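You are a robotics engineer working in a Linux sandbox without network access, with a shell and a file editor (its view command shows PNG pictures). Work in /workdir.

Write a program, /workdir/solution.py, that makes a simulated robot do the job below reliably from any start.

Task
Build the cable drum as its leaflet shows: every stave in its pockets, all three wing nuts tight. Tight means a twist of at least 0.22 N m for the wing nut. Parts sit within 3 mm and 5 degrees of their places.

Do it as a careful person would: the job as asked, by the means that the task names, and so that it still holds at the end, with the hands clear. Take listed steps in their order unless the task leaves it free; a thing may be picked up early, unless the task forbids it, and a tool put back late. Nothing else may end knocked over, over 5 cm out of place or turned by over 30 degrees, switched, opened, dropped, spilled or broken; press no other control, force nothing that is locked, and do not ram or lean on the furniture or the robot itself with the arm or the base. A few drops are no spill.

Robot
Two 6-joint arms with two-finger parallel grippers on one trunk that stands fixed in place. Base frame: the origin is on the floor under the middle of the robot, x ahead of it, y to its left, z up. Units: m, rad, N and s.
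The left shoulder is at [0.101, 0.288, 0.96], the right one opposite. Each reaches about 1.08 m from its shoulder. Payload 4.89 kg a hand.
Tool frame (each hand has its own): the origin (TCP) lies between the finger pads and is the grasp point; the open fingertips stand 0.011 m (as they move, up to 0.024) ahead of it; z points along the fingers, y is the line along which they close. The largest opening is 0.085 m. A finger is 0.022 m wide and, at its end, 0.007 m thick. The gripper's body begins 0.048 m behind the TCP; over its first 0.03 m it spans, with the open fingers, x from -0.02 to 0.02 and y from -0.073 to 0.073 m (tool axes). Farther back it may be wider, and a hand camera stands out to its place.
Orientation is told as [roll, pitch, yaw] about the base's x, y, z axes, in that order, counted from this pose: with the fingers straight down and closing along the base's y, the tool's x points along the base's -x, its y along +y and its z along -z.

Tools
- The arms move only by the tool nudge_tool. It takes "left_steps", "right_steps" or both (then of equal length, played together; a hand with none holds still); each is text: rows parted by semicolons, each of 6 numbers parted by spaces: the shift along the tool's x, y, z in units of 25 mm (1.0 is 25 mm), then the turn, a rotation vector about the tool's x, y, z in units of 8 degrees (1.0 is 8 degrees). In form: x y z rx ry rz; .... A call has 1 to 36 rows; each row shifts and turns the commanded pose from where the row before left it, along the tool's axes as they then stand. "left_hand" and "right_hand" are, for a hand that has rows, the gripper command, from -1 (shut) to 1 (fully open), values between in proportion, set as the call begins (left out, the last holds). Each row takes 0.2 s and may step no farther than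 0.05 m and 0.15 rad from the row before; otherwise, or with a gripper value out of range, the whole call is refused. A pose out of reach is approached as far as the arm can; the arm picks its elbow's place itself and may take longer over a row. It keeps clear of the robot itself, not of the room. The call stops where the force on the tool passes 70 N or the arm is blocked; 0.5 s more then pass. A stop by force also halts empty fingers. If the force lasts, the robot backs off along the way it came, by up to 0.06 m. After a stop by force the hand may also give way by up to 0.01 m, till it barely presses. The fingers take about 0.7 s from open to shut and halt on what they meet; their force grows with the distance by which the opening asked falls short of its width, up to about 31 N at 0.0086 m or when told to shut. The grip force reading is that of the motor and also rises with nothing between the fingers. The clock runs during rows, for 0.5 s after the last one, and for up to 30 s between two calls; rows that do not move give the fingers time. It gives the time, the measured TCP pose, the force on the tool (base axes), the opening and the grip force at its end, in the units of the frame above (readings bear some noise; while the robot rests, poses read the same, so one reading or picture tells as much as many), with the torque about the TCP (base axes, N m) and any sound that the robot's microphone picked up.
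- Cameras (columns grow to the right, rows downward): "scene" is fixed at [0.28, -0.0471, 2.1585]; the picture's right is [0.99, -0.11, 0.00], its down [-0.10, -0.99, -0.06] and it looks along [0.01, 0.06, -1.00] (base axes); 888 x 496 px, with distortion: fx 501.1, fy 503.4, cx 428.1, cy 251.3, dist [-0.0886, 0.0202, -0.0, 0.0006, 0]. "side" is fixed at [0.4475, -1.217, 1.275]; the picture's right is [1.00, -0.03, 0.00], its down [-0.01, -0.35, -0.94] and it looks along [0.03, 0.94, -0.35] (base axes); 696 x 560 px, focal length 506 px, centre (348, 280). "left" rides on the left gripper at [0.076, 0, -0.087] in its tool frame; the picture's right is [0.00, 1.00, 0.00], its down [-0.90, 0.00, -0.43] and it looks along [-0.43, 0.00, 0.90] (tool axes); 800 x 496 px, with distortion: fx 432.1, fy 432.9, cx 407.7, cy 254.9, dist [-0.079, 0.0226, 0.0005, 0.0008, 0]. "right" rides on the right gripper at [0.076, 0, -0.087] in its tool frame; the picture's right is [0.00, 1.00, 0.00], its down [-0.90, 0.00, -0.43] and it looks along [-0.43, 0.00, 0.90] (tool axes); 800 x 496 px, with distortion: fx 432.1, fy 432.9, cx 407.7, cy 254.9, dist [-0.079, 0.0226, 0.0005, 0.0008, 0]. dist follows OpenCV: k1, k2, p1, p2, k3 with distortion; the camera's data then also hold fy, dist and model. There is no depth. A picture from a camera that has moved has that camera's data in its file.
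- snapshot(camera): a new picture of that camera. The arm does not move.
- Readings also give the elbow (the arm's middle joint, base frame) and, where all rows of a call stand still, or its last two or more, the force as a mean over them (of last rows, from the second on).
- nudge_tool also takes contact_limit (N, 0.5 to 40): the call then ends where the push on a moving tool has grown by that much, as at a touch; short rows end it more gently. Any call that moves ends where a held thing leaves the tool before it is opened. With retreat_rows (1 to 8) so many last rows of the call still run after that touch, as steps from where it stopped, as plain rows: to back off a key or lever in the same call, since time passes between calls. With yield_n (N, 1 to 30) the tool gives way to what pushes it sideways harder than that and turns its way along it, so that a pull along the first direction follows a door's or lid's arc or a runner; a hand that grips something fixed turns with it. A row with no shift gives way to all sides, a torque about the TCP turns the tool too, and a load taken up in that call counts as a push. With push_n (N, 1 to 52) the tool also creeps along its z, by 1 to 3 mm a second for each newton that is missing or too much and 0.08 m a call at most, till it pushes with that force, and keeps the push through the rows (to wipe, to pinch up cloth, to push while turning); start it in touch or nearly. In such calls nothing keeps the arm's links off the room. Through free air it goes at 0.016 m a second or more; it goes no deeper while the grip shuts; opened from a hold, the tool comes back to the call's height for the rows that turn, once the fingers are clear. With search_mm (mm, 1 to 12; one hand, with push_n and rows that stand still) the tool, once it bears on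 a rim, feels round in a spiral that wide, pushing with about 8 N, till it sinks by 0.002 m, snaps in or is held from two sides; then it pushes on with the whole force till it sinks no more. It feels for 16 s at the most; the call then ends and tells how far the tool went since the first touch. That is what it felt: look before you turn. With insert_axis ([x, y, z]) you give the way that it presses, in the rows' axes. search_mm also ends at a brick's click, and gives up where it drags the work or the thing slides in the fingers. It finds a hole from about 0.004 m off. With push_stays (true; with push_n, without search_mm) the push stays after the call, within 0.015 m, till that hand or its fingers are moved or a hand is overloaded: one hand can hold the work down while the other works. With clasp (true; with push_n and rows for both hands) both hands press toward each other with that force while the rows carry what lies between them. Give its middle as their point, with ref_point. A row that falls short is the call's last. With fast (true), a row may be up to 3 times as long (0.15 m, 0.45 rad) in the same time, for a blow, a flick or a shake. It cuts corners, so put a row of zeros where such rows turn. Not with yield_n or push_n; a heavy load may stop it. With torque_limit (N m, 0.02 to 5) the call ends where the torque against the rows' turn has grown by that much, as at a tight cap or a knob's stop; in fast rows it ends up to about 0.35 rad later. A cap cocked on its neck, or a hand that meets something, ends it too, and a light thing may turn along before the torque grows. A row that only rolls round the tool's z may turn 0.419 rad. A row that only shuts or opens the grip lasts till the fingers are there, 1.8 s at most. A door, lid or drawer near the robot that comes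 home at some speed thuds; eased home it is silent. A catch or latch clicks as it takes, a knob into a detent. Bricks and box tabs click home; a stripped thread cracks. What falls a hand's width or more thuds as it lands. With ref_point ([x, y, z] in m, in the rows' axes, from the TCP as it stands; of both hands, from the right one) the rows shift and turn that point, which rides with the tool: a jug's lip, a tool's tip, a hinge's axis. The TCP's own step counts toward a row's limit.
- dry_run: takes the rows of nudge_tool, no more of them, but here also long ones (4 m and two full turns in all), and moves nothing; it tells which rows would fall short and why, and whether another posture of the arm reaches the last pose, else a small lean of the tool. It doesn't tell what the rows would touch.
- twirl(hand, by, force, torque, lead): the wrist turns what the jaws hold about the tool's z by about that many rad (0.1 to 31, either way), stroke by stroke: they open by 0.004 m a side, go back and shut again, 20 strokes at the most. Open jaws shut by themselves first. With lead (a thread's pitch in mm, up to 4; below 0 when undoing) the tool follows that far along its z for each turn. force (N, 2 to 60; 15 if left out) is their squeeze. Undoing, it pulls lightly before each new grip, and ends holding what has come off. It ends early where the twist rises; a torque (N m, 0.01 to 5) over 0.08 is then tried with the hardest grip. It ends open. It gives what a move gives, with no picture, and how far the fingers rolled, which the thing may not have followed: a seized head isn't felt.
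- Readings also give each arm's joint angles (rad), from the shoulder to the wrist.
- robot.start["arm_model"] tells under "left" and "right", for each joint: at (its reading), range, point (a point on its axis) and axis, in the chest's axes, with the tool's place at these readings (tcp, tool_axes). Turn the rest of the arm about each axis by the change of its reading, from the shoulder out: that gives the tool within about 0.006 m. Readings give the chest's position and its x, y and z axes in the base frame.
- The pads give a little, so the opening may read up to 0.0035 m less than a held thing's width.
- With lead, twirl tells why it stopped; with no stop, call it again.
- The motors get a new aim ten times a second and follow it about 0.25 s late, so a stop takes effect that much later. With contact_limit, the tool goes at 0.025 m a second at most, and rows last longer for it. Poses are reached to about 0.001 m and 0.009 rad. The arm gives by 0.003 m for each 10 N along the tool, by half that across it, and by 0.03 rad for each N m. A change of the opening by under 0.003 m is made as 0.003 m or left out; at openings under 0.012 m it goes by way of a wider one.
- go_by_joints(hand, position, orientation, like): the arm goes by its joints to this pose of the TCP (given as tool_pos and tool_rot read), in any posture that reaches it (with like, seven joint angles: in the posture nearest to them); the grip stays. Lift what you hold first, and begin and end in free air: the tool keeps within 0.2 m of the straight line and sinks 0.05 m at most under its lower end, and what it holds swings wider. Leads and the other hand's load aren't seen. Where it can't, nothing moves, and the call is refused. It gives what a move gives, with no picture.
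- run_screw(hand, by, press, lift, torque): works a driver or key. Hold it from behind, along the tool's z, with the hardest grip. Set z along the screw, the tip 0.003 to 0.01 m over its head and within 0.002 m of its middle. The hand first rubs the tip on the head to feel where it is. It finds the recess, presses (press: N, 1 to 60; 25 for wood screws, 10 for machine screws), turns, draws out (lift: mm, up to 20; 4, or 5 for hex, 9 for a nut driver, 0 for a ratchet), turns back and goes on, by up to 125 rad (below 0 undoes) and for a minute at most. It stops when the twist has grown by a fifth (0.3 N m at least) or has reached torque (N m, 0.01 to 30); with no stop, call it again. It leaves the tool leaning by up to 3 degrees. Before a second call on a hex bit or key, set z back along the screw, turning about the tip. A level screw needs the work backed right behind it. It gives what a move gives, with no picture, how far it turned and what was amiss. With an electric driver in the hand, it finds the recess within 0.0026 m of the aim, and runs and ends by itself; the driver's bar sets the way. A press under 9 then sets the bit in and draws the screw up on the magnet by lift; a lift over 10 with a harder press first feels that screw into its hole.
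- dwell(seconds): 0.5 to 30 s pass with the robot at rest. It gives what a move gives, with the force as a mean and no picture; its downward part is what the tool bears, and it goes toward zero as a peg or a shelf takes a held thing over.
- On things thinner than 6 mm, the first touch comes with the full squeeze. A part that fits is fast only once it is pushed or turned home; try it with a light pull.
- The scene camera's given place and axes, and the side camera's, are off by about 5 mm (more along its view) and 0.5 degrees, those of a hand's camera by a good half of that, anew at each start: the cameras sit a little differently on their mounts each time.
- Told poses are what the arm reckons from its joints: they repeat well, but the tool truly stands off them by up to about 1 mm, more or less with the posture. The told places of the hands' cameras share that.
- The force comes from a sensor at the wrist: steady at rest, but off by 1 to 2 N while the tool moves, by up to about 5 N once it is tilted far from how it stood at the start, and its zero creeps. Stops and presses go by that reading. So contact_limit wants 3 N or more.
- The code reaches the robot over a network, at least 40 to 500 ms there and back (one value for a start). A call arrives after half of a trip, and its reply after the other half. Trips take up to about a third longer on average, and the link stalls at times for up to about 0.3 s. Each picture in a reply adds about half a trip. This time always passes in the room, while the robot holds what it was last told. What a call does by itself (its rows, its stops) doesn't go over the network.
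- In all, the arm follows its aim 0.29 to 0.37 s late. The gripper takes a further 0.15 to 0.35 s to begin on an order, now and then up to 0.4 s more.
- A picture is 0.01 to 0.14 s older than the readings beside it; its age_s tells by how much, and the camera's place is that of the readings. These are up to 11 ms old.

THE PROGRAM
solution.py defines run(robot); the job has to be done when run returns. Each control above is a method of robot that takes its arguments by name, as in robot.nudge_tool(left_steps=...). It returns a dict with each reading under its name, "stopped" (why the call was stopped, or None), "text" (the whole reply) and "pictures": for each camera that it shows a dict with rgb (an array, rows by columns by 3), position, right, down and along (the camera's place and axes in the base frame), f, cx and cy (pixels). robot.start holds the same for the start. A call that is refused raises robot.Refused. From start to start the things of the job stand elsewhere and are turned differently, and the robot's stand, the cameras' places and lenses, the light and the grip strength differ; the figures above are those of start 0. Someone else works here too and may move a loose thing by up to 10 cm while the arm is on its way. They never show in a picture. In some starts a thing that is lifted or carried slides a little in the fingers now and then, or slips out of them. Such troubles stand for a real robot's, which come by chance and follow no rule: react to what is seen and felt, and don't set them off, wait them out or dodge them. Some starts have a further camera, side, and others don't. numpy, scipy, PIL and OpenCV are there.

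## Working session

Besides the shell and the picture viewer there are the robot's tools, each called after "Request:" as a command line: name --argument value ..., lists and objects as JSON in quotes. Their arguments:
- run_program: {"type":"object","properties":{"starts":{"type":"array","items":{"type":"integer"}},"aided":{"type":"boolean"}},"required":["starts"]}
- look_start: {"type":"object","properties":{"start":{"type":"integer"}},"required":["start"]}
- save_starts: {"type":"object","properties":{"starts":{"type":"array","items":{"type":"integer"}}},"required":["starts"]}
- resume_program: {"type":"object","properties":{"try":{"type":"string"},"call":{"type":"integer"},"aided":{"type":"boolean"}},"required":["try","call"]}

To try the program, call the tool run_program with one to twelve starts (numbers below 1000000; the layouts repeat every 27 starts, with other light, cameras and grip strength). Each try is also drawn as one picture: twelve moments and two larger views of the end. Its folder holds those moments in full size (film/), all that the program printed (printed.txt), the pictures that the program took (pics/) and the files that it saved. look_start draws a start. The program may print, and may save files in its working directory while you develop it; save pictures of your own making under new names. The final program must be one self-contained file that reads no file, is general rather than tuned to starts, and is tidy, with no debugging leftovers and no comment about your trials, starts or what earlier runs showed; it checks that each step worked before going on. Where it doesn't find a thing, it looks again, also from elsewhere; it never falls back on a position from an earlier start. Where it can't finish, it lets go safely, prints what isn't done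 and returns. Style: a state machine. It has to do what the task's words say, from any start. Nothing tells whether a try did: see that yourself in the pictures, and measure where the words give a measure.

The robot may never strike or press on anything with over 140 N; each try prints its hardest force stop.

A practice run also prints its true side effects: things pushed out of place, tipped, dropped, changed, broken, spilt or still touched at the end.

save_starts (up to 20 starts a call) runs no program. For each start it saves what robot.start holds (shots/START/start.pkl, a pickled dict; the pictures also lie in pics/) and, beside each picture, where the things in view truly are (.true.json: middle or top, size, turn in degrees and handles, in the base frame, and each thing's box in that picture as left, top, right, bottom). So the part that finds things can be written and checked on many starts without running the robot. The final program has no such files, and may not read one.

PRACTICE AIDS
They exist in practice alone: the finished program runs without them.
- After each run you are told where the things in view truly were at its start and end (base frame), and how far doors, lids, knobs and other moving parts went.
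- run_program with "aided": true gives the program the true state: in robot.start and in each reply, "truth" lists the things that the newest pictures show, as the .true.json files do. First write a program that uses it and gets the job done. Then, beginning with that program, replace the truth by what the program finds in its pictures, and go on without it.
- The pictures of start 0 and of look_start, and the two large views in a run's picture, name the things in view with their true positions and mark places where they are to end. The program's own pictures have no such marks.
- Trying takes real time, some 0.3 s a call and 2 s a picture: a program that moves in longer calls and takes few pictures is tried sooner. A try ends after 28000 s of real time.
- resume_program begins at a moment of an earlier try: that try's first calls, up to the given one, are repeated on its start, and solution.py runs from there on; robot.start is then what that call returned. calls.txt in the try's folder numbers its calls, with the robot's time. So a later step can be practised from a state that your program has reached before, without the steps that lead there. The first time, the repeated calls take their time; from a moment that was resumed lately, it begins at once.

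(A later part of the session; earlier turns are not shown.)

```bash
cd /workdir; cat dev/lib.py; cat dev/off.py; cat solution.py; nproc; free -g
```

```text
import numpy as np, cv2, pickle, time
from scipy.spatial.transform import Rotation as Rot
np.set_printoptions(precision=4,suppress=True,linewidth=200)
DOWN=np.diag([-1.,1,-1])
def rot(v): return Rot.from_rotvec(np.asarray(v,float)).as_matrix()
def rx(a): return rot([a,0,0])
def ry(a): return rot([0,a,0])
def rz(a): return rot([0,0,a])
def wrap(a,p=2*np.pi): return (a+p/2)%p-p/2
def rpyR(r): return Rot.from_euler('xyz',r).as_matrix()@DOWN
def ori(yaw=0,tilt=0): return rz(yaw)@ry(-tilt)@DOWN
R0=np.array([[-1.,0,0],[0,0,1],[0,1,0]])
MIR=np.diag([1.,-1,1])
def ik(h,p,R):
    p=np.array(p,float)
    if h=='left': p=MIR@p;R=MIR@R@MIR
    w=p-0.242*R[:,2]-[0.06,-0.42,0.96]
    d=np.hypot(w[0],w[1]);q0=np.arctan2(w[1],w[0])-np.arcsin(0.134/d);r=np.sqrt(d*d-0.134**2)
    M=rz(-q0)@R@R0.T;z=M[:,1]
    q5=np.arccos(z[1]);psi=np.arctan2(-z[0],-z[2])
    N=rx(q5)@ry(-psi)@M;q6=np.arctan2(N[0,2],N[0,0])
    u,v=r-0.1*np.cos(psi),w[2]+0.1*np.sin(psi);L=np.hypot(u,v)
    q3=np.arccos(np.clip((L*L-0.425**2-0.392**2)/(2*0.425*0.392),-1,1))
    q1=np.arctan2(u,v)-np.arctan2(0.392*np.sin(q3),0.425+0.392*np.cos(q3))
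    return np.array([q0,q1,0,q3,q1+q3-psi,q5,q6]),L
def swing(a,b):
    c=np.cross(a,b);s=np.linalg.norm(c)
    return np.zeros(3) if s<1e-9 else c/s*np.arctan2(s,a@b)
class Bot:
    def __init__(s,robot):
        s.r=robot; s.last=robot.start; s.cmd={h:s.pose(h) for h in('left','right')}
    def pose(s,h): return np.array(s.last[h+'_tool_pos']), rpyR(s.last[h+'_tool_rot'])
    def leg(s,h,p0,Ra,p1,Rb,step=0.045,turn=0.14):
        sw=swing(Ra[:,2],Rb[:,2]);T=(rot(sw)@Ra).T@Rb;tw=np.arctan2(T[1,0],T[0,0])
        dq=(ik(h,p1,Rb)[0][6]-ik(h,p0,Ra)[0][6])*(1 if h=='right' else -1)
        tw+=2*np.pi*np.round((dq-tw)/(2*np.pi))
        n=int(max(1,np.ceil(np.linalg.norm(p1-p0)/step),np.ceil(np.hypot(np.linalg.norm(sw),tw)/turn)))
        return [(p0+(p1-p0)*t,rot(sw*t)@Ra@rz(tw*t)) for t in np.arange(1,n+1)/n]
    def play(s,h,poses,grip=None,quiet=False,**kw):
        while poses:
            p,R=s.cmd[h];rows=[]
            for q,Q in poses[:36]:
                rows.append(np.r_[R.T@(q-p)/0.025,Rot.from_matrix(R.T@Q).as_rotvec()/np.radians(8)]);p,R=q,Q
            poses=poses[36:]
            a={h+'_steps':';'.join(' '.join('%.5f'%v for v in r) for r in rows)}
            if grip is not None:a[h+'_hand']=grip
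            s.last=s.r.nudge_tool(**a,**kw)
            s.cmd[h]=s.pose(h)
            if s.last['stopped']:break
        mp,mR=s.pose(h)
        if not quiet: print(h[0],'->',p,'err mm',((mp-p)*1000).round(1),'mrad',(Rot.from_matrix(mR@R.T).as_rotvec()*1000).round(0),'F',s.last[h+'_contact_force'],'T',s.last[h+'_wrist_torque'],'w',s.last[h+'_width'],s.last[h+'_finger_force'],str(s.last['stopped'])[:30],'t',s.last['clock'])
        return s.last
    def move(s,h,p,R=None,grip=None,step=0.045,still=1,**kw):
        p0,Ra=s.cmd[h];p=np.array(p,float)
        if R is None:R=Ra
        q,L=ik(h,p,R)
        if L>0.812 or abs(q[6])>3.03: print('!! reach',L,q)
        return s.play(h,s.leg(h,p0,Ra,p,R,step)+[(p,R)]*still,grip,**kw)
    def by(s,h,d,**kw): return s.move(h,s.cmd[h][0]+d,**kw)
    def grip(s,h,w,n=5,**kw): return s.play(h,[s.cmd[h]]*n,grip=float(np.clip(w/0.085*2-1,-1,1)),**kw)
    def snap(s,cam,name=None):
        r=s.r.snapshot(camera=cam)
        p=r['pictures'][cam]
        if name:
            pickle.dump({'pic':p,'truth':r.get('truth'),'read':{k:v for k,v in r.items() if k not in('pictures',)},'last':{k:v for k,v in s.last.items() if k not in('pictures',)}},open(name+'.pkl','wb'))
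            cv2.imwrite(name+'.png',p['rgb'][:,:,::-1])
        return p
    def look(s,h,target,dist,tilt,yaw=0,grip=None,name=None):
        R=ori(yaw,tilt)
        along=R@np.array([-0.43,0,0.9025])
        p=np.array(target)-along*dist-R@np.array([0.076,0,-0.087])
        s.move(h,p,R,grip=grip,still=2)
        if name:s.snap(h,name)
from scipy.optimize import least_squares
class View:
    def __init__(s,pic,fix=np.zeros(6)):
        s.rgb=pic['rgb'];s.img=cv2.GaussianBlur(s.rgb.astype(np.float32),(0,0),0.7)
        s.p0=np.array(pic['position'],float)
        U,_,V=np.linalg.svd(np.array([pic['right'],pic['down'],pic['along']],float).T);s.R0=U@V
        s.f=np.array([pic['f'],pic.get('fy',pic['f'])]);s.c=np.array([pic['cx'],pic['cy']],float);s.d=np.array(pic.get('dist',np.zeros(5)),float)
        s.mount(fix)
    def mount(s,fix): s.p=s.p0+s.R0@fix[:3];s.R=s.R0@rot(fix[3:])
    def project(s,P):
        q=(np.asarray(P)-s.p)@s.R;x=q[...,0]/q[...,2];y=q[...,1]/q[...,2];r=x*x+y*y;k1,k2,p1,p2,k3=s.d
        g=1+r*(k1+r*(k2+r*k3))
        return np.stack([x*g+2*p1*x*y+p2*(r+2*x*x),y*g+p1*(r+2*y*y)+2*p2*x*y],-1)*s.f+s.c
    def ray(s,px):
        K=np.array([[s.f[0],0,s.c[0]],[0,s.f[1],s.c[1]],[0,0,1]])
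        u=cv2.undistortPoints(np.asarray(px,float).reshape(-1,1,2),K,s.d).reshape(-1,2)
        return np.c_[u,np.ones(len(u))]@s.R.T
    def plane(s,px,z):
        d=s.ray(px);return s.p+d*((z-s.p[2])/d[:,2])[:,None]
    def sample(s,px,img=None):
        px=px.astype(np.float32);return cv2.remap(s.img if img is None else img,px[...,0],px[...,1],cv2.INTER_LINEAR,borderValue=0)
    def ortho(s,c,half,res,U=(0,-1,0),V=(-1,0,0)):
        g=np.arange(-half,half+res/2,res);P=np.array(c)+g[None,:,None]*np.array(U)+g[:,None,None]*np.array(V)
        return s.sample(s.project(P),s.rgb)
def load(n,fix=np.zeros(6)): return View(pickle.load(open(n+'.pkl','rb'))['pic'],fix)
def edges(v,P,Q,reach,chan):
    a=v.project(P);n=v.project(Q)-a;t=n/np.linalg.norm(n,axis=1)[:,None];n=np.c_[t[:,1],-t[:,0]]
    return a,t,n
def ring(n):
    a=np.arange(n)*2*np.pi/n;return np.c_[np.cos(a),np.sin(a),0*a]
def flange_edges():
    P=[];T=[];O=[]
    for e in ring(9):
        t=np.array([-e[1],e[0],0])
        for sg in(1,-1):
            for u in np.linspace(-0.85,0.85,9):P.append(e*(.0753+sg*.00645)+t*u*.0235);T.append(t);O.append(sg*e)
            for u in (-0.4,0,0.4):P.append(e*(.0753+u*.0065)+t*sg*.0235);T.append(e);O.append(sg*t)
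    for r,n,sg in((.125,90,-1),(.0128,20,1)):
        for e in ring(n):P.append(e*r);T.append([-e[1],e[0],0]);O.append(sg*e)
    return np.array(P),np.array(T),np.array(O)
FE=flange_edges()
def seek(v,P,T,O,reach,img):
    a=v.project(P);t=v.project(P+T*1e-4)-a;t/=np.linalg.norm(t,axis=1)[:,None];n=np.c_[t[:,1],-t[:,0]]
    n*=np.sign(((v.project(P+O*1e-4)-a)*n).sum(1))[:,None]
    s=np.arange(-reach-2,reach+2.01,0.5)
    pr=np.mean([v.sample(a[:,None]+s[None,:,None]*n[:,None]+k*t[:,None],img) for k in(-1,0,1)],0)
    g=pr[:,2:]-pr[:,:-2];s=s[1:-1];j=g[:,2:-2].argmax(1)+2;i=np.arange(len(j))
    d=(g[i,j-1]-g[i,j+1])/(2*(g[i,j-1]-2*g[i,j]+g[i,j+1])-1e-6);off=s[j]+0.5*np.clip(d,-1,1)
    return (g[i,j]>6)&(a>5).all(1)&(a<[795,490]).all(1),a+n*off[:,None],n
def fit_flange(vs,x,fix,calib=False,reaches=(10,6,3,2)):
    y=np.r_[x,fix] if calib else np.array(x,float)
    for reach in reaches:
        obs=[];R=rz(y[3])
        for v in vs:
            v.mount(y[4:] if calib else fix);obs.append(seek(v,FE[0]@R.T+y[:3],FE[1]@R.T,FE[2]@R.T,reach,v.img[...,0].copy()))
        def res(y):
            P=FE[0]@rz(y[3]).T+y[:3];r=[]
            for v,(ok,b,n) in zip(vs,obs):
                if calib:v.mount(y[4:])
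                r.append(((v.project(P)-b)*n).sum(1)[ok])
            return np.concatenate(r)
        o=least_squares(res,y,loss='cauchy',f_scale=max(0.4,reach/5),x_scale=1e-3);y=o.x
    print('flange',(y*1000).round(2),np.median(abs(o.fun)).round(2),(abs(o.fun)<1).sum())
    return y
def coarse(v,c):
    best=[];red=v.img[...,0].copy()
    G=[(dx,dy,yw) for dx in np.arange(-.021,.022,.003) for dy in np.arange(-.021,.022,.003) for yw in np.radians(np.arange(0,40,2))]
    for dx,dy,yw in G:
        R=rz(yw);P=FE[0][::3]@R.T+c+[dx,dy,0];O=FE[2][::3]@R.T
        best.append((v.sample(v.project(P+O*0.003)[None],red)-v.sample(v.project(P-O*0.003)[None],red)).mean())
    g=G[np.argmax(best)];return np.r_[c+[g[0],g[1],0],g[2]]
def tip(w): return 0.011+np.sqrt(0.05715**2-(w/2-0.0056)**2)-0.0437
def cover_edges():
    P=[];T=[];O=[]
    for c,r,n,sg in [(np.zeros(3),.125,90,-1)]+[(e*.0503,.0049,16,1) for e in ring(3)]:
        for e in ring(n):P.append(c+e*r);T.append([-e[1],e[0],0]);O.append(sg*e)
    return np.array(P),np.array(T),np.array(O)
CE=cover_edges()
def fit_cover(v,x,reaches=(10,6,3,2)):
    y=np.array(x,float)
    for reach in reaches:
        R=rz(y[3]);ok,b,n=seek(v,CE[0]@R.T+y[:3],CE[1]@R.T,CE[2]@R.T,reach,v.img[...,0].copy())
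        o=least_squares(lambda y:((v.project(CE[0]@rz(y[3]).T+y[:3])-b)*n).sum(1)[ok],y,loss='cauchy',f_scale=max(0.4,reach/5),x_scale=1e-3);y=o.x
    print('cover',(y*1000).round(2),np.median(abs(o.fun)).round(2),(abs(o.fun)<1).sum())
    return y
import pickle,glob,json,time,sys,os
for _f in sorted(glob.glob('/workdir/src/*.py')): exec(compile(open(_f).read(),_f,'exec'))
np.set_printoptions(precision=4,suppress=True,linewidth=200)
def toolpose(l,h): return Pose(l[h+'_tool_pos'],Rotation.from_euler('xyz',l[h+'_tool_rot']).as_matrix()@DOWN)
_M={}
def startinfo(s,h):
    if (s,h) not in _M:
        d=pickle.load(open(f'/workdir/shots/{s}/start.pkl','rb'));m=find_mount(d['pictures'][h])
        _M[s,h]=m,mat_colour(View(d['pictures'][h],toolpose(d,h),m,OPEN))
    return _M[s,h]
def old(f,h,s=0):
    d=pickle.load(open('/workdir/runs/'+f+'.pkl','rb'));m,c=startinfo(s,h);v=View(d['pic'],toolpose(d['last'],h),m,d['last'][h+'_width']);v.mat=c;return v
def show(p): return (p.p*1000).round(2),np.degrees(Rotation.from_matrix(p.R).as_euler('xyz')).round(2)
def overlay(v,items,crop=None,sc=2):
    im=np.clip(v.rgb,0,255).astype(np.uint8)[:,:,::-1].copy();im=(255*(im/255.)**0.75).astype(np.uint8);im[v.open_area==0,2]+=25
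    im=cv2.resize(im,None,fx=sc,fy=sc,interpolation=cv2.INTER_CUBIC)
    for shape,pose in items:
        e=shape.edges(v,pose)
        for q in v.project(pose(e[:,0])): cv2.circle(im,tuple(np.round(((q+.5)*sc-.5)*8).astype(int)),8,(255,0,255),-1,shift=3)
    if crop is not None: x0,y0,x1,y1=[int(c*sc) for c in crop];im=im[y0:y1,x0:x1]
    return im
def grid(ims,cols,name='a'):
    H=max(i.shape[0] for i in ims);W=max(i.shape[1] for i in ims)
    ims=[cv2.copyMakeBorder(i,0,H-i.shape[0],0,W-i.shape[1],0) for i in ims]
    while len(ims)%cols:ims.append(ims[0]*0)
    cv2.imwrite(f'/workdir/v/{name}.png',np.vstack([np.hstack(ims[k:k+cols]) for k in range(0,len(ims),cols)]))
import numpy as np, cv2, pickle, time
from scipy.spatial.transform import Rotation as Rot
np.set_printoptions(precision=4,suppress=True,linewidth=200)
DOWN=np.diag([-1.,1,-1])
def rot(v): return Rot.from_rotvec(np.asarray(v,float)).as_matrix()
def rx(a): return rot([a,0,0])
def ry(a): return rot([0,a,0])
def rz(a): return rot([0,0,a])
def wrap(a,p=2*np.pi): return (a+p/2)%p-p/2
def rpyR(r): return Rot.from_euler('xyz',r).as_matrix()@DOWN
def ori(yaw=0,tilt=0): return rz(yaw)@ry(-tilt)@DOWN
R0=np.array([[-1.,0,0],[0,0,1],[0,1,0]])
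MIR=np.diag([1.,-1,1])
def ik(h,p,R):
    p=np.array(p,float)
    if h=='left': p=MIR@p;R=MIR@R@MIR
    w=p-0.242*R[:,2]-[0.06,-0.42,0.96]
    d=np.hypot(w[0],w[1]);q0=np.arctan2(w[1],w[0])-np.arcsin(0.134/d);r=np.sqrt(d*d-0.134**2)
    M=rz(-q0)@R@R0.T;z=M[:,1]
    q5=np.arccos(z[1]);psi=np.arctan2(-z[0],-z[2])
    N=rx(q5)@ry(-psi)@M;q6=np.arctan2(N[0,2],N[0,0])
    u,v=r-0.1*np.cos(psi),w[2]+0.1*np.sin(psi);L=np.hypot(u,v)
    q3=np.arccos(np.clip((L*L-0.425**2-0.392**2)/(2*0.425*0.392),-1,1))
    q1=np.arctan2(u,v)-np.arctan2(0.392*np.sin(q3),0.425+0.392*np.cos(q3))
    return np.array([q0,q1,0,q3,q1+q3-psi,q5,q6]),L
def swing(a,b):
    c=np.cross(a,b);s=np.linalg.norm(c)
    return np.zeros(3) if s<1e-9 else c/s*np.arctan2(s,a@b)
class Bot:
    def __init__(s,robot):
        s.r=robot; s.last=robot.start; s.cmd={h:s.pose(h) for h in('left','right')}
    def pose(s,h): return np.array(s.last[h+'_tool_pos']), rpyR(s.last[h+'_tool_rot'])
    def leg(s,h,p0,Ra,p1,Rb,step=0.045,turn=0.14):
        sw=swing(Ra[:,2],Rb[:,2]);T=(rot(sw)@Ra).T@Rb;tw=np.arctan2(T[1,0],T[0,0])
        dq=(ik(h,p1,Rb)[0][6]-ik(h,p0,Ra)[0][6])*(1 if h=='right' else -1)
        tw+=2*np.pi*np.round((dq-tw)/(2*np.pi))
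        n=int(max(1,np.ceil(np.linalg.norm(p1-p0)/step),np.ceil(np.hypot(np.linalg.norm(sw),tw)/turn)))
        return [(p0+(p1-p0)*t,rot(sw*t)@Ra@rz(tw*t)) for t in np.arange(1,n+1)/n]
    def play(s,h,poses,grip=None,quiet=False,**kw):
        while poses:
            p,R=s.cmd[h];rows=[]
            for q,Q in poses[:36]:
                rows.append(np.r_[R.T@(q-p)/0.025,Rot.from_matrix(R.T@Q).as_rotvec()/np.radians(8)]);p,R=q,Q
            poses=poses[36:]
            a={h+'_steps':';'.join(' '.join('%.5f'%v for v in r) for r in rows)}
            if grip is not None:a[h+'_hand']=grip
            s.last=s.r.nudge_tool(**a,**kw)
            s.cmd[h]=s.pose(h)
            if s.last['stopped']:break
        mp,mR=s.pose(h)
        if not quiet: print(h[0],'->',p,'err mm',((mp-p)*1000).round(1),'mrad',(Rot.from_matrix(mR@R.T).as_rotvec()*1000).round(0),'F',s.last[h+'_contact_force'],'T',s.last[h+'_wrist_torque'],'w',s.last[h+'_width'],s.last[h+'_finger_force'],str(s.last['stopped'])[:30],'t',s.last['clock'])
        return s.last
    def move(s,h,p,R=None,grip=None,step=0.045,still=1,**kw):
        p0,Ra=s.cmd[h];p=np.array(p,float)
        if R is None:R=Ra
        q,L=ik(h,p,R)
        if L>0.812 or abs(q[6])>3.03: print('!! reach',L,q)
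        return s.play(h,s.leg(h,p0,Ra,p,R,step)+[(p,R)]*still,grip,**kw)
    def by(s,h,d,**kw): return s.move(h,s.cmd[h][0]+d,**kw)
    def grip(s,h,w,n=5,**kw): return s.play(h,[s.cmd[h]]*n,grip=float(np.clip(w/0.085*2-1,-1,1)),**kw)
    def snap(s,cam,name=None):
        r=s.r.snapshot(camera=cam)
        p=r['pictures'][cam]
        if name:
            pickle.dump({'pic':p,'truth':r.get('truth'),'read':{k:v for k,v in r.items() if k not in('pictures',)},'last':{k:v for k,v in s.last.items() if k not in('pictures',)}},open(name+'.pkl','wb'))
            cv2.imwrite(name+'.png',p['rgb'][:,:,::-1])
        return p
    def look(s,h,target,dist,tilt,yaw=0,grip=None,name=None):
        R=ori(yaw,tilt)
        along=R@np.array([-0.43,0,0.9025])
        p=np.array(target)-along*dist-R@np.array([0.076,0,-0.087])
        s.move(h,p,R,grip=grip,still=2)
        if name:s.snap(h,name)
from scipy.optimize import least_squares
class View:
    def __init__(s,pic,fix=np.zeros(6)):
        s.rgb=pic['rgb'];s.img=cv2.GaussianBlur(s.rgb.astype(np.float32),(0,0),0.7)
        s.p0=np.array(pic['position'],float)
        U,_,V=np.linalg.svd(np.array([pic['right'],pic['down'],pic['along']],float).T);s.R0=U@V
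        s.f=np.array([pic['f'],pic.get('fy',pic['f'])]);s.c=np.array([pic['cx'],pic['cy']],float);s.d=np.array(pic.get('dist',np.zeros(5)),float)
        s.mount(fix)
    def mount(s,fix): s.p=s.p0+s.R0@fix[:3];s.R=s.R0@rot(fix[3:])
    def project(s,P):
        q=(np.asarray(P)-s.p)@s.R;x=q[...,0]/q[...,2];y=q[...,1]/q[...,2];r=x*x+y*y;k1,k2,p1,p2,k3=s.d
        g=1+r*(k1+r*(k2+r*k3))
        return np.stack([x*g+2*p1*x*y+p2*(r+2*x*x),y*g+p1*(r+2*y*y)+2*p2*x*y],-1)*s.f+s.c
    def ray(s,px):
        K=np.array([[s.f[0],0,s.c[0]],[0,s.f[1],s.c[1]],[0,0,1]])
        u=cv2.undistortPoints(np.asarray(px,float).reshape(-1,1,2),K,s.d).reshape(-1,2)
        return np.c_[u,np.ones(len(u))]@s.R.T
    def plane(s,px,z):
        d=s.ray(px);return s.p+d*((z-s.p[2])/d[:,2])[:,None]
    def sample(s,px,img=None):
        px=px.astype(np.float32);return cv2.remap(s.img if img is None else img,px[...,0],px[...,1],cv2.INTER_LINEAR,borderValue=0)
    def ortho(s,c,half,res,U=(0,-1,0),V=(-1,0,0)):
        g=np.arange(-half,half+res/2,res);P=np.array(c)+g[None,:,None]*np.array(U)+g[:,None,None]*np.array(V)
        return s.sample(s.project(P),s.rgb)
def load(n,fix=np.zeros(6)): return View(pickle.load(open(n+'.pkl','rb'))['pic'],fix)
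def edges(v,P,Q,reach,chan):
    a=v.project(P);n=v.project(Q)-a;t=n/np.linalg.norm(n,axis=1)[:,None];n=np.c_[t[:,1],-t[:,0]]
    return a,t,n
def ring(n):
    a=np.arange(n)*2*np.pi/n;return np.c_[np.cos(a),np.sin(a),0*a]
def flange_edges():
    P=[];T=[];O=[]
    for e in ring(9):
        t=np.array([-e[1],e[0],0])
        for sg in(1,-1):
            for u in np.linspace(-0.85,0.85,9):P.append(e*(.0753+sg*.00645)+t*u*.0235);T.append(t);O.append(sg*e)
            for u in (-0.4,0,0.4):P.append(e*(.0753+u*.0065)+t*sg*.0235);T.append(e);O.append(sg*t)
    for r,n,sg in((.125,90,-1),(.0128,20,1)):
        for e in ring(n):P.append(e*r);T.append([-e[1],e[0],0]);O.append(sg*e)
    return np.array(P),np.array(T),np.array(O)
FE=flange_edges()
def seek(v,P,T,O,reach,img):
    a=v.project(P);t=v.project(P+T*1e-4)-a;t/=np.linalg.norm(t,axis=1)[:,None];n=np.c_[t[:,1],-t[:,0]]
    n*=np.sign(((v.project(P+O*1e-4)-a)*n).sum(1))[:,None]
    s=np.arange(-reach-2,reach+2.01,0.5)
    pr=np.mean([v.sample(a[:,None]+s[None,:,None]*n[:,None]+k*t[:,None],img) for k in(-1,0,1)],0)
    g=pr[:,2:]-pr[:,:-2];s=s[1:-1];j=g[:,2:-2].argmax(1)+2;i=np.arange(len(j))
    d=(g[i,j-1]-g[i,j+1])/(2*(g[i,j-1]-2*g[i,j]+g[i,j+1])-1e-6);off=s[j]+0.5*np.clip(d,-1,1)
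    return (g[i,j]>6)&(a>5).all(1)&(a<[795,490]).all(1),a+n*off[:,None],n
def fit_flange(vs,x,fix,calib=False,reaches=(10,6,3,2)):
    y=np.r_[x,fix] if calib else np.array(x,float)
    for reach in reaches:
        obs=[];R=rz(y[3])
        for v in vs:
            v.mount(y[4:] if calib else fix);obs.append(seek(v,FE[0]@R.T+y[:3],FE[1]@R.T,FE[2]@R.T,reach,v.img[...,0].copy()))
        def res(y):
            P=FE[0]@rz(y[3]).T+y[:3];r=[]
            for v,(ok,b,n) in zip(vs,obs):
                if calib:v.mount(y[4:])
                r.append(((v.project(P)-b)*n).sum(1)[ok])
            return np.concatenate(r)
        o=least_squares(res,y,loss='cauchy',f_scale=max(0.4,reach/5),x_scale=1e-3);y=o.x
    print('flange',(y*1000).round(2),np.median(abs(o.fun)).round(2),(abs(o.fun)<1).sum())
    return y
def coarse(v,c):
    best=[];red=v.img[...,0].copy()
    G=[(dx,dy,yw) for dx in np.arange(-.021,.022,.003) for dy in np.arange(-.021,.022,.003) for yw in np.radians(np.arange(0,40,2))]
    for dx,dy,yw in G:
        R=rz(yw);P=FE[0][::3]@R.T+c+[dx,dy,0];O=FE[2][::3]@R.T
        best.append((v.sample(v.project(P+O*0.003)[None],red)-v.sample(v.project(P-O*0.003)[None],red)).mean())
    g=G[np.argmax(best)];return np.r_[c+[g[0],g[1],0],g[2]]
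def tip(w): return 0.011+np.sqrt(0.05715**2-(w/2-0.0056)**2)-0.0437
def cover_edges():
    P=[];T=[];O=[]
    for c,r,n,sg in [(np.zeros(3),.125,90,-1)]+[(e*.0503,.0049,16,1) for e in ring(3)]:
        for e in ring(n):P.append(c+e*r);T.append([-e[1],e[0],0]);O.append(sg*e)
    return np.array(P),np.array(T),np.array(O)
CE=cover_edges()
def fit_cover(v,x,reaches=(10,6,3,2)):
    y=np.array(x,float)
    for reach in reaches:
        R=rz(y[3]);ok,b,n=seek(v,CE[0]@R.T+y[:3],CE[1]@R.T,CE[2]@R.T,reach,v.img[...,0].copy())
        o=least_squares(lambda y:((v.project(CE[0]@rz(y[3]).T+y[:3])-b)*n).sum(1)[ok],y,loss='cauchy',f_scale=max(0.4,reach/5),x_scale=1e-3);y=o.x
    print('cover',(y*1000).round(2),np.median(abs(o.fun)).round(2),(abs(o.fun)<1).sum())
    return y
X=np.array([0.7347504870515962, -0.012846039621344202, 0.7558201211733937, 0.30669610974949263]);FL=np.array([-9.85454250530361e-05, -0.001769869396132408, 0.0018441603567335427, -0.006165320521773068, 0.005108398789607158, -0.006410965233879825]);FR=np.array([-0.0018242043853878898, 0.0004180990099930588, -0.0029110872672321935, 0.0013895466614064112, 0.004314072803857149, -0.0007918165941501011])
def run(robot):
    b=Bot(robot);d=np.radians
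    b.look('right',[0.735,-0.013,0.755],0.27,0,0)
    xr=fit_flange([View(b.snap('right','ring'))],X,FR,reaches=(4,2));xr[3]=X[3]
    b.look('right',[0.81,-0.355,0.783],0.24,0,0)
    c=fit_cover(View(b.snap('right','cov0'),FR),[0.81,-0.355,0.783,0])
    b.move('right',[c[0],c[1],0.85],ori(),grip=0.4)
    c=fit_cover(View(b.snap('right','cov1'),FR),c)
    b.move('right',[c[0],c[1],0.783+tip(.04)+0.002])
    b.grip('right',0,1)
    b.by('right',[0,0,0.03],step=0.015,still=2)
    c=fit_cover(View(b.snap('right','cov2'),FR),c+[0,0,0.03,0])
    p,R=b.pose('right');off=R.T@(c[:3]-p);print('off',off)
    dy=wrap(xr[3]+d(100)-c[3],d(120));R2=rz(dy)@R
    b.by('right',[0,0,0.09])
    b.move('right',np.r_[xr[:2],0.90]-R2@off,R2,step=0.03,still=2)
    v=View(b.snap('right','cov3'),FR);c=fit_cover(v,np.r_[xr[:2],0.90,c[3]+dy])
    b.move('right',np.r_[xr[:2],0.892]-R2@off,R2)
    b.move('right',np.r_[xr[:2],0.848]-R2@off,R2,step=0.004,contact_limit=10)
    print(b.last['text'])
    c=fit_cover(View(b.snap('right','cov4'),FR),np.r_[b.pose('right')[0]+R2@off,c[3]])
    b.grip('right',0.06,1)
    b.by('right',[0,0,0.06])
    c=fit_cover(View(b.snap('right','cov5'),FR),c)
    b.move('right',[0.55,-0.4,1.05],ori(),grip=1)
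    W=np.array([0.706,0.179,0.74])
    b.move('left',W+[0,0,0.07],ori(),grip=0)
    b.snap('left','w0')
    b.move('left',W+[0,0,0.03])
    b.move('left',W+[0,0,0.015],step=0.003,contact_limit=4)
    print('tip',tip(b.last['left_width']),b.pose('left')[0][2]-0.74)
    b.move('left',W+[0,0,tip(.028)+0.001])
    b.grip('left',0,1)
    b.move('left',W+[0,0,0.2]);b.snap('left','w1')
    b.look('left',[X[0],X[1],0.854],0.24,0,0)
    c=fit_cover(View(b.snap('left','w2'),FL),c)
    a=c[3]+d(120);B=c[:3]+0.0503*np.array([np.cos(a),np.sin(a),0]);R=ori(wrap(a,np.pi))
    b.move('left',B+[0,0,0.018+0.004+tip(.028)+0.001],R,still=2)
    v=View(b.snap('left','w3'),FL);c=fit_cover(v,c,(4,2))
    b.move('left',B+[0,0,tip(.028)-0.003],R,step=0.003,contact_limit=5)
    b.grip('left',0.038,1)
    b.by('left',[0,0,0.05]);b.snap('left','w4')
    b.move('left',[0.62,0.2,0.95],ori())
    N=np.array([0.637,0.148,0.748]);a=rz(d(-5))@[1,0,0]
    cpt=N-a*0.004
    R=ori(d(-5),d(30));zt=tip(.038)
    loc=np.array([0.5,0,0.866])*(0.011*0.5+zt*0.866-0.007)+np.array([-0.866,0,0.5])*(0.011*0.866+zt*0.5-0.015)
    p=cpt-R@loc
    b.move('left',p-R[:,2]*0.04,R,grip=0.2);b.snap('left','n0')
    b.move('left',p,R,step=0.015);b.snap('left','n1')
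    b.grip('left',0,1)
    b.by('left',[0,0,0.08]);b.snap('left','n2')
    R2=rz(d(150))@ry(d(90))@rz(d(5))@R;print(R2)
    p=np.array([0.65,0.26,0.74+0.0145+0.002])-R2@loc
    b.move('left',p+[0,0,0.06],R2)
    b.move('left',p,R2,step=0.015);b.snap('left','n3')
    b.grip('left',0.052,1)
    b.move('left',p-R2[:,2]*0.03+[0,0,0.03]);b.snap('left','n4')
    b.move('left',[0.65,0.26,0.82],ori(d(-30)));b.snap('left','n5')
    pickle.dump((c,B),open('state.pk','wb'))
2
               total        used        free      shared  buff/cache   available
Mem:               3           0           3           0           0           3
Swap:              0           0           0
```

```bash
cd /workdir; cat runs/006_start0/calls.txt | cut -c1-150 | tail -62; cat runs/006_start0/printed.txt | cut -c1-250 | tail -70; ls runs/006_start0 runs/006_start0/*/ | head -120
```

```text
125 195.7 s snapshot
126 196.8 s nudge_tool
127 198.8 s nudge_tool
128 200.1 s nudge_tool
129 201.4 s nudge_tool
130 204.2 s nudge_tool
131 204.3 s snapshot
132 207.0 s nudge_tool
133 207.0 s snapshot
134 209.8 s nudge_tool
135 212.9 s nudge_tool
136 213.0 s snapshot
137 215.8 s nudge_tool
138 215.8 s snapshot
139 217.2 s nudge_tool
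140 217.2 s snapshot
141 218.3 s nudge_tool
142 219.6 s nudge_tool
143 221.3 s nudge_tool
144 221.3 s snapshot
145 222.7 s nudge_tool
146 226.1 s nudge_tool
147 226.2 s snapshot
148 227.3 s nudge_tool
149 230.6 s nudge_tool
150 230.6 s snapshot
151 232.0 s nudge_tool
152 233.2 s nudge_tool
153 233.3 s snapshot
154 236.2 s nudge_tool
155 238.9 s nudge_tool
156 238.9 s snapshot
157 240.0 s nudge_tool
158 241.5 s nudge_tool
159 242.6 s nudge_tool
160 244.5 s nudge_tool
161 246.1 s nudge_tool
162 246.2 s snapshot
163 248.3 s nudge_tool
164 248.3 s snapshot
165 251.1 s nudge_tool
166 251.1 s snapshot
167 252.7 s nudge_tool
168 253.9 s nudge_tool
169 255.2 s nudge_tool
170 255.3 s snapshot
171 257.8 s nudge_tool
172 259.4 s nudge_tool
173 259.5 s snapshot
174 261.0 s nudge_tool
175 261.0 s snapshot
176 263.0 s nudge_tool
177 264.2 s nudge_tool
178 264.3 s snapshot
179 269.4 s nudge_tool
180 271.1 s nudge_tool
181 271.1 s snapshot
182 272.4 s nudge_tool
183 273.7 s nudge_tool
184 273.7 s snapshot
185 279.4 s nudge_tool
186 279.5 s snapshot
r -> [ 0.6949 -0.013   0.9117] err mm [ 0.4 -0.2  0. ] mrad [ 0. -2.  0.] F [0.2, 0.1, 0.0] T [-0.02, 0.01, -0.02] w 0.0848 0.1 None t 212.9
flange [735.08 -14.17 755.06 303.76] 0.2 104
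r -> [ 0.7828 -0.355   0.9126] err mm [-1.1  0.2 -0.1] mrad [ 0. -2.  2.] F [0.4, -0.6, 0.1] T [0.09, 0.06, 0.0] w 0.0848 0.0 None t 215.8
cover [ 810.07 -355.23  783.2     4.07] 0.19 128
r -> [ 0.8101 -0.3552  0.85  ] err mm [ 0.2  0.5 -0.6] mrad [0. 7. 0.] F [0.2, -0.4, 0.2] T [0.04, 0.03, -0.02] w 0.06 0.1 None t 217.2
cover [ 810.33 -355.27  783.47    3.48] 0.13 106
r -> [ 0.8103 -0.3553  0.8076] err mm [-0.2 -0.4  0.4] mrad [ 0. -2.  0.] F [0.0, 0.0, 0.9] T [-0.02, 0.01, -0.02] w 0.06 0.1 None t 218.3
r -> [ 0.8101 -0.3557  0.808 ] err mm [-0.1  0.3  0. ] mrad [1. 0. 2.] F [-0.9, 0.3, 4.2] T [0.43, -0.05, -0.06] w 0.04 30.5 None t 219.6
r -> [ 0.81   -0.3554  0.838 ] err mm [ 0.3 -0.2 -0.4] mrad [0. 0. 0.] F [-0.1, -0.2, -4.3] T [0.03, -0.03, -0.02] w 0.04 31.1 None t 221.3
cover [ 810.4  -355.5   812.76    3.85] 0.38 73
off [-0.0002  0.0001  0.0248]
r -> [ 0.8103 -0.3556  0.9276] err mm [-0.3  0.1  0.5] mrad [ 0.  0. -2.] F [-0.2, -0.1, -4.7] T [0.0, -0.04, -0.01] w 0.04 30.8 None t 222.7
r -> [ 0.735  -0.0143  0.9248] err mm [ 1.2 -0.3 -0.5] mrad [ 1. -0. -5.] F [-0.5, -0.5, -4.3] T [0.08, -0.08, -0.01] w 0.04 31.0 None t 226.1
cover [736.05 -14.34 899.68 -45.72] 0.31 74
r -> [ 0.735  -0.0143  0.9168] err mm [ 0.1 -0.3  0.8] mrad [ 1. -0.  4.] F [0.0, -0.2, -4.6] T [0.02, 0.01, 0.0] w 0.04 31.1 None t 227.3
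r -> [ 0.735  -0.0143  0.8728] err mm [0.2 0.3 6.4] mrad [ 1. -2.  1.] F [0.2, -0.1, -1.9] T [0.0, -0.01, -0.01] w 0.04 30.6 stopped in row 13 (right hand) t 230.6
clock: 230.6
left_tool_pos: [0.55, 0.3504, 1.0993]
left_tool_rot: [-0.003, -0.002, -0.002]
left_contact_force: [0.6, 0.1, -0.1]
left_wrist_torque: [-0.02, 0.09, 0.0]
left_width: 0.0852
left_finger_force: 0.0
left_joint angles: [-0.134, -0.033, 0.0, 1.716, 1.684, 1.567, -0.136]
left_elbow: [0.0471, 0.4109, 1.385]
right_tool_pos: [0.7352, -0.014, 0.8792]
right_tool_rot: [0.002, 0.003, -0.043]
right_contact_force: [0.2, -0.1, -1.9]
right_wrist_torque: [0.0, -0.01, -0.01]
right_width: 0.04
right_finger_force: 30.6
right_joint angles: [0.37, 0.808, 0.0, 1.105, 1.911, 1.569, 0.414]
right_elbow: [0.344, -0.3021, 1.253]
right joints allow a turn about the tool's z of: [2.618, -3.316]
chest position: [0.0001, -0.0001, 0.96]
chest axes: [[1.0, 0.0, -0.0001], [0.0, 1.0, 0.0], [0.0001, 0.0, 1.0]]
stopped in row 13 (right hand): the force on the tool changed by as much as was asked; the commanded pose now lies on the row's line, as far along as the tool got
cover [735.2  -14.09 854.38 -40.96] 0.41 56
r -> [ 0.7352 -0.014   0.8792] err mm [0.  0.  0.1] mrad [0. 0. 0.] F [0.0, -0.4, 0.5] T [0.04, -0.01, -0.01] w 0.0608 0.1 None t 232.0
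r -> [ 0.7352 -0.014   0.9393] err mm [-0.1 -0.1 -0.2] mrad [0. 0. 0.] F [-0.3, 0.1, 0.2] T [-0.01, -0.05, -0.02] w 0.0608 0.0 None t 233.2
cover [735.01 -13.94 853.96 -41.1 ] 0.24 97
r -> [ 0.55 -0.4   1.05] err mm [-0.2  0.3  0.2] mrad [ 4. -4.  0.] F [-0.3, 0.0, -0.1] T [0.0, -0.04, -0.01] w 0.0852 0.1 None t 236.2
l -> [0.706 0.179 0.81 ] err mm [-0.8  0.1 -0.6] mrad [ 2.  2. -2.] F [0.6, 0.0, 0.1] T [-0.01, 0.08, 0.01] w 0.0424 0.0 None t 238.9
l -> [0.706 0.179 0.77 ] err mm [ 0.7  0.3 -0.4] mrad [0. 0. 0.] F [0.1, -0.1, 1.2] T [0.0, 0.02, 0.01] w 0.0424 0.1 None t 240.0
l -> [0.706 0.179 0.755] err mm [0.7 0.5 7.8] mrad [-2.  0.  0.] F [0.5, -0.2, 1.1] T [0.03, 0.09, 0.01] w 0.0424 0.0 stopped in row 5 (left hand):  t 241.5
tip 0.02227965532813024 0.022800000000000042
l -> [0.706  0.179  0.7648] err mm [-0.2 -0.6 -0. ] mrad [ 2. -2. -0.] F [0.8, 0.4, 0.0] T [-0.06, 0.11, 0.0] w 0.0424 0.1 None t 242.6
l -> [0.7058 0.1784 0.7648] err mm [0.  0.  0.1] mrad [0. 0. 0.] F [0.1, 0.2, 0.3] T [-0.02, 0.03, 0.0] w 0.0276 30.4 None t 244.5
l -> [0.706 0.179 0.94 ] err mm [-0.3  0.   0.3] mrad [ 0.  2. -0.] F [0.9, 0.0, -1.1] T [-0.01, 0.12, -0.01] w 0.0276 30.5 None t 246.1
l -> [ 0.7076 -0.0128  0.9836] err mm [ 0.6 -0.3 -0.7] mrad [ 0.  0. -2.] F [0.2, 0.5, -0.9] T [-0.08, 0.04, 0.0] w 0.0276 31.6 None t 248.3
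cover [734.53 -11.58 854.07 -37.48] 0.22 101
l -> [0.711  0.0329 0.9009] err mm [0.2 0.1 0.5] mrad [-3.  1.  1.] F [0.8, 0.0, -0.5] T [0.0, 0.11, 0.0] w 0.0276 30.3 None t 251.1
cover [735.55 -11.92 853.97 -28.07] 0.38 36
l -> [0.711  0.0329 0.8749] err mm [ 0.9 -0.7 20.2] mrad [-3.  1.  1.] F [1.9, -1.2, -1.2] T [0.04, 0.11, 0.0] w 0.0276 31.0 stopped in row 5 (left hand):  t 252.7
l -> [0.7119 0.0322 0.8951] err mm [-1.3  1.2  0.3] mrad [0. 0. 0.] F [0.8, 0.1, -0.5] T [0.0, 0.1, 0.0] w 0.0384 0.0 None t 253.9
l -> [0.7106 0.0334 0.9454] err mm [-0.2 -0.3  0. ] mrad [0. 0. 0.] F [0.7, 0.0, -1.0] T [0.01, 0.1, -0.01] w 0.0384 0.1 None t 255.2
l -> [0.62 0.2  0.95] err mm [-0.5 -0.6 -0.1] mrad [ 2. -5.  0.] F [0.7, 0.5, -0.4] T [-0.06, 0.09, 0.0] w 0.0384 0.0 None t 257.8
l -> [0.6072 0.1506 0.8009] err mm [-0.2  0.1  0.3] mrad [3. 2. 2.] F [1.1, 0.2, -1.2] T [-0.02, 0.07, 0.02] w 0.0516 0.1 None t 259.4
l -> [0.6271 0.1489 0.7663] err mm [-0.4 -0.5  0.4] mrad [3. 5. 2.] F [1.2, 0.8, -0.4] T [-0.11, 0.15, -0.02] w 0.0516 0.1 None t 261.0
l -> [0.6267 0.1484 0.7667] err mm [0.1 0.  0. ] mrad [-1. -6.  0.] F [1.9, 0.1, -0.7] T [-0.01, 0.22, 0.02] w 0.038 30.4 None t 263.0
l -> [0.6268 0.1484 0.8467] err mm [-0.2  1.1 -0.2] mrad [0. 0. 0.] F [1.6, 0.1, -1.7] T [-0.02, 0.11, 0.0] w 0.038 30.9 None t 264.2
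[[ 0.433 -0.5    0.75 ]
 [-0.25  -0.866 -0.433]
 [ 0.866 -0.    -0.5  ]]
l -> [0.6342 0.2691 0.8225] err mm [ 0.6 -0.7 -0.6] mrad [-5.  1. -6.] F [1.5, -1.3, -3.3] T [-0.1, -0.2, 0.1] w 0.038 30.7 None t 269.4
l -> [0.6342 0.2691 0.7625] err mm [-0.3  0.1 -0.1] mrad [-3. -0.  3.] F [1.4, -1.1, -2.8] T [-0.09, -0.14, 0.09] w 0.038 30.7 None t 271.1
l -> [0.6339 0.2692 0.7624] err mm [0. 0. 0.] mrad [0. 0. 0.] F [1.6, -1.0, -2.6] T [-0.1, -0.13, 0.06] w 0.0524 0.1 None t 272.4
l -> [0.6117 0.2821 0.8075] err mm [-0.1  0.2 -0.5] mrad [1. 2. 0.] F [1.3, -0.8, -3.4] T [-0.15, -0.24, 0.05] w 0.0524 0.1 None t 273.7
l -> [0.65 0.26 0.82] err mm [ 0.4 -0.1  0.9] mrad [3. 1. 2.] F [0.4, 0.4, -0.8] T [-0.06, 0.06, 0.0] w 0.0524 0.1 None t 279.4
runs/006_start0:
calls.txt
cov0.pkl
cov0.png
cov1.pkl
cov1.png
cov2.pkl
cov2.png
cov3.pkl
cov3.png
cov4.pkl
cov4.png
cov5.pkl
cov5.png
film
film.png
n0.pkl
n0.png
n1.pkl
n1.png
n2.pkl
n2.png
n3.pkl
n3.png
n4.pkl
n4.png
n5.pkl
n5.png
pics
printed.txt
ring.pkl
ring.png
solution.py
state.pk
w0.pkl
w0.png
w1.pkl
w1.png
w2.pkl
w2.png
w3.pkl
w3.png
w4.pkl
w4.png

runs/006_start0/film/:
00_0s.png
01_22s.png
02_42s.png
03_63s.png
04_80s.png
05_99s.png
06_125s.png
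07_149s.png
08_178s.png
09_210s.png
10_246s.png
11_280s.png

runs/006_start0/pics/:
165_right.json
165_right.png
167_right.json
167_right.png
169_right.json
169_right.png
174_right.json
174_right.png
177_right.json
177_right.png
180_right.json
180_right.png
184_right.json
184_right.png
187_left.json
187_left.png
194_left.json
194_left.png
196_left.json
196_left.png
198_left.json
198_left.png
202_left.json
202_left.png
206_left.json
206_left.png
208_left.json
208_left.png
211_left.json
211_left.png
214_left.json
214_left.png
218_left.json
218_left.png
220_left.json
220_left.png
```

View /workdir/runs/006_start0/film.png

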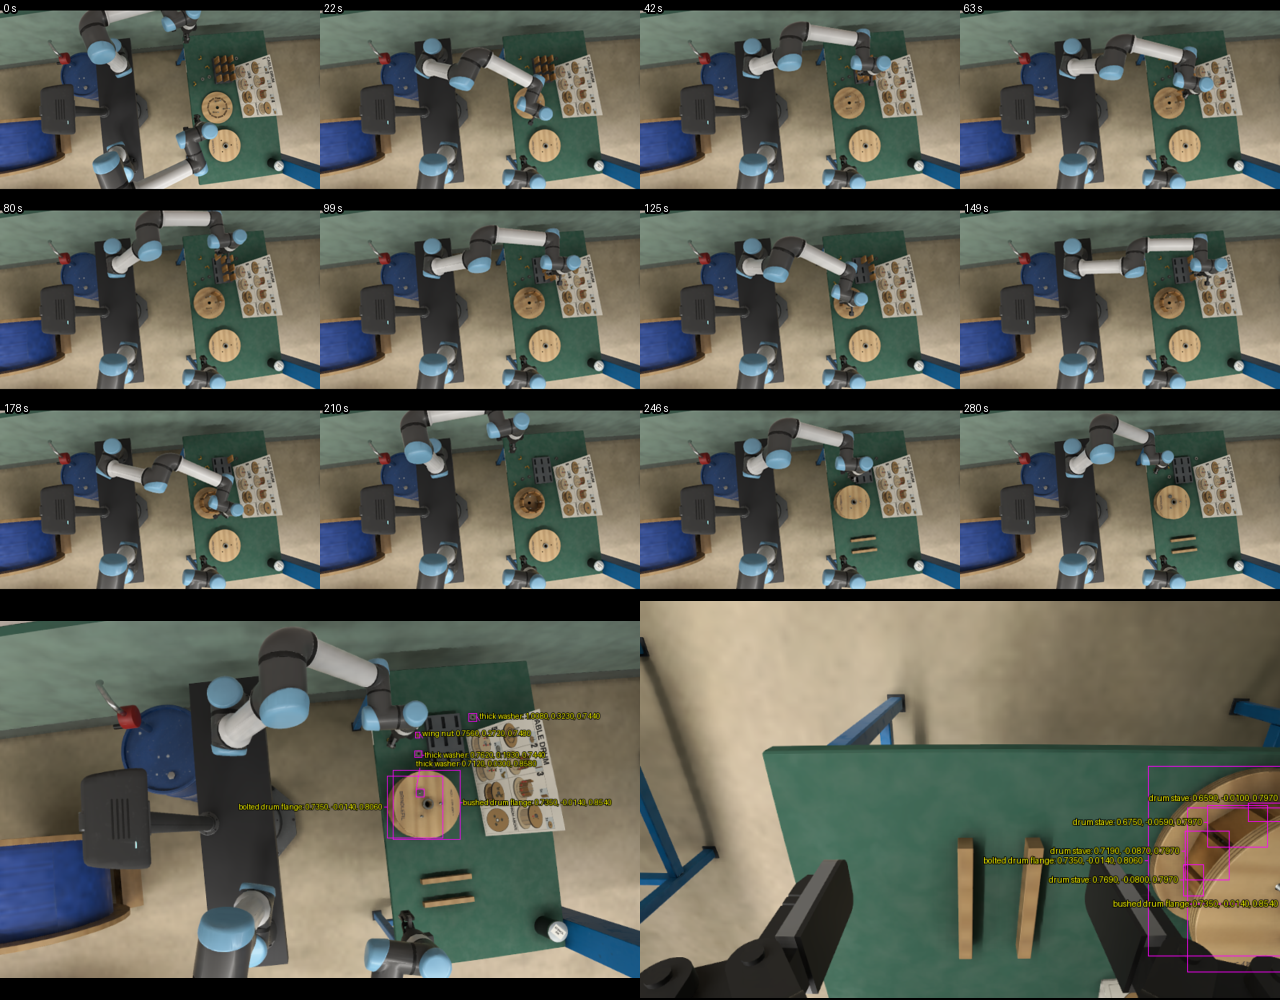

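```bash
cd /workdir; cat dev/mont.py; python3 dev/mont.py runs/006_start0 2 1.0 w2 w3 w4 n5
```

```text
import sys,cv2,numpy as np
d=sys.argv[1];cols=int(sys.argv[2]);sc=float(sys.argv[3]);names=sys.argv[4:]
ims=[]
for n in names:
    crop=None
    if ':' in n: n,c=n.split(':');crop=list(map(int,c.split(',')))
    i=cv2.imread(f'{d}/{n}'+('' if n.endswith('.png') else '.png'))
    if crop:i=i[crop[1]:crop[3],crop[0]:crop[2]]
    i=cv2.resize(i,None,fx=sc,fy=sc,interpolation=cv2.INTER_CUBIC if sc>1 else cv2.INTER_AREA)
    cv2.putText(i,n[-22:],(3,14),0,0.5,(0,255,255),1);ims.append(i)
H=max(i.shape[0] for i in ims);W=max(i.shape[1] for i in ims)
ims=[cv2.copyMakeBorder(i,0,H-i.shape[0],0,W-i.shape[1],0) for i in ims]
while len(ims)%cols:ims.append(ims[0]*0)
cv2.imwrite('/workdir/v/a.png',np.vstack([np.hstack(ims[k:k+cols]) for k in range(0,len(ims),cols)]))
```

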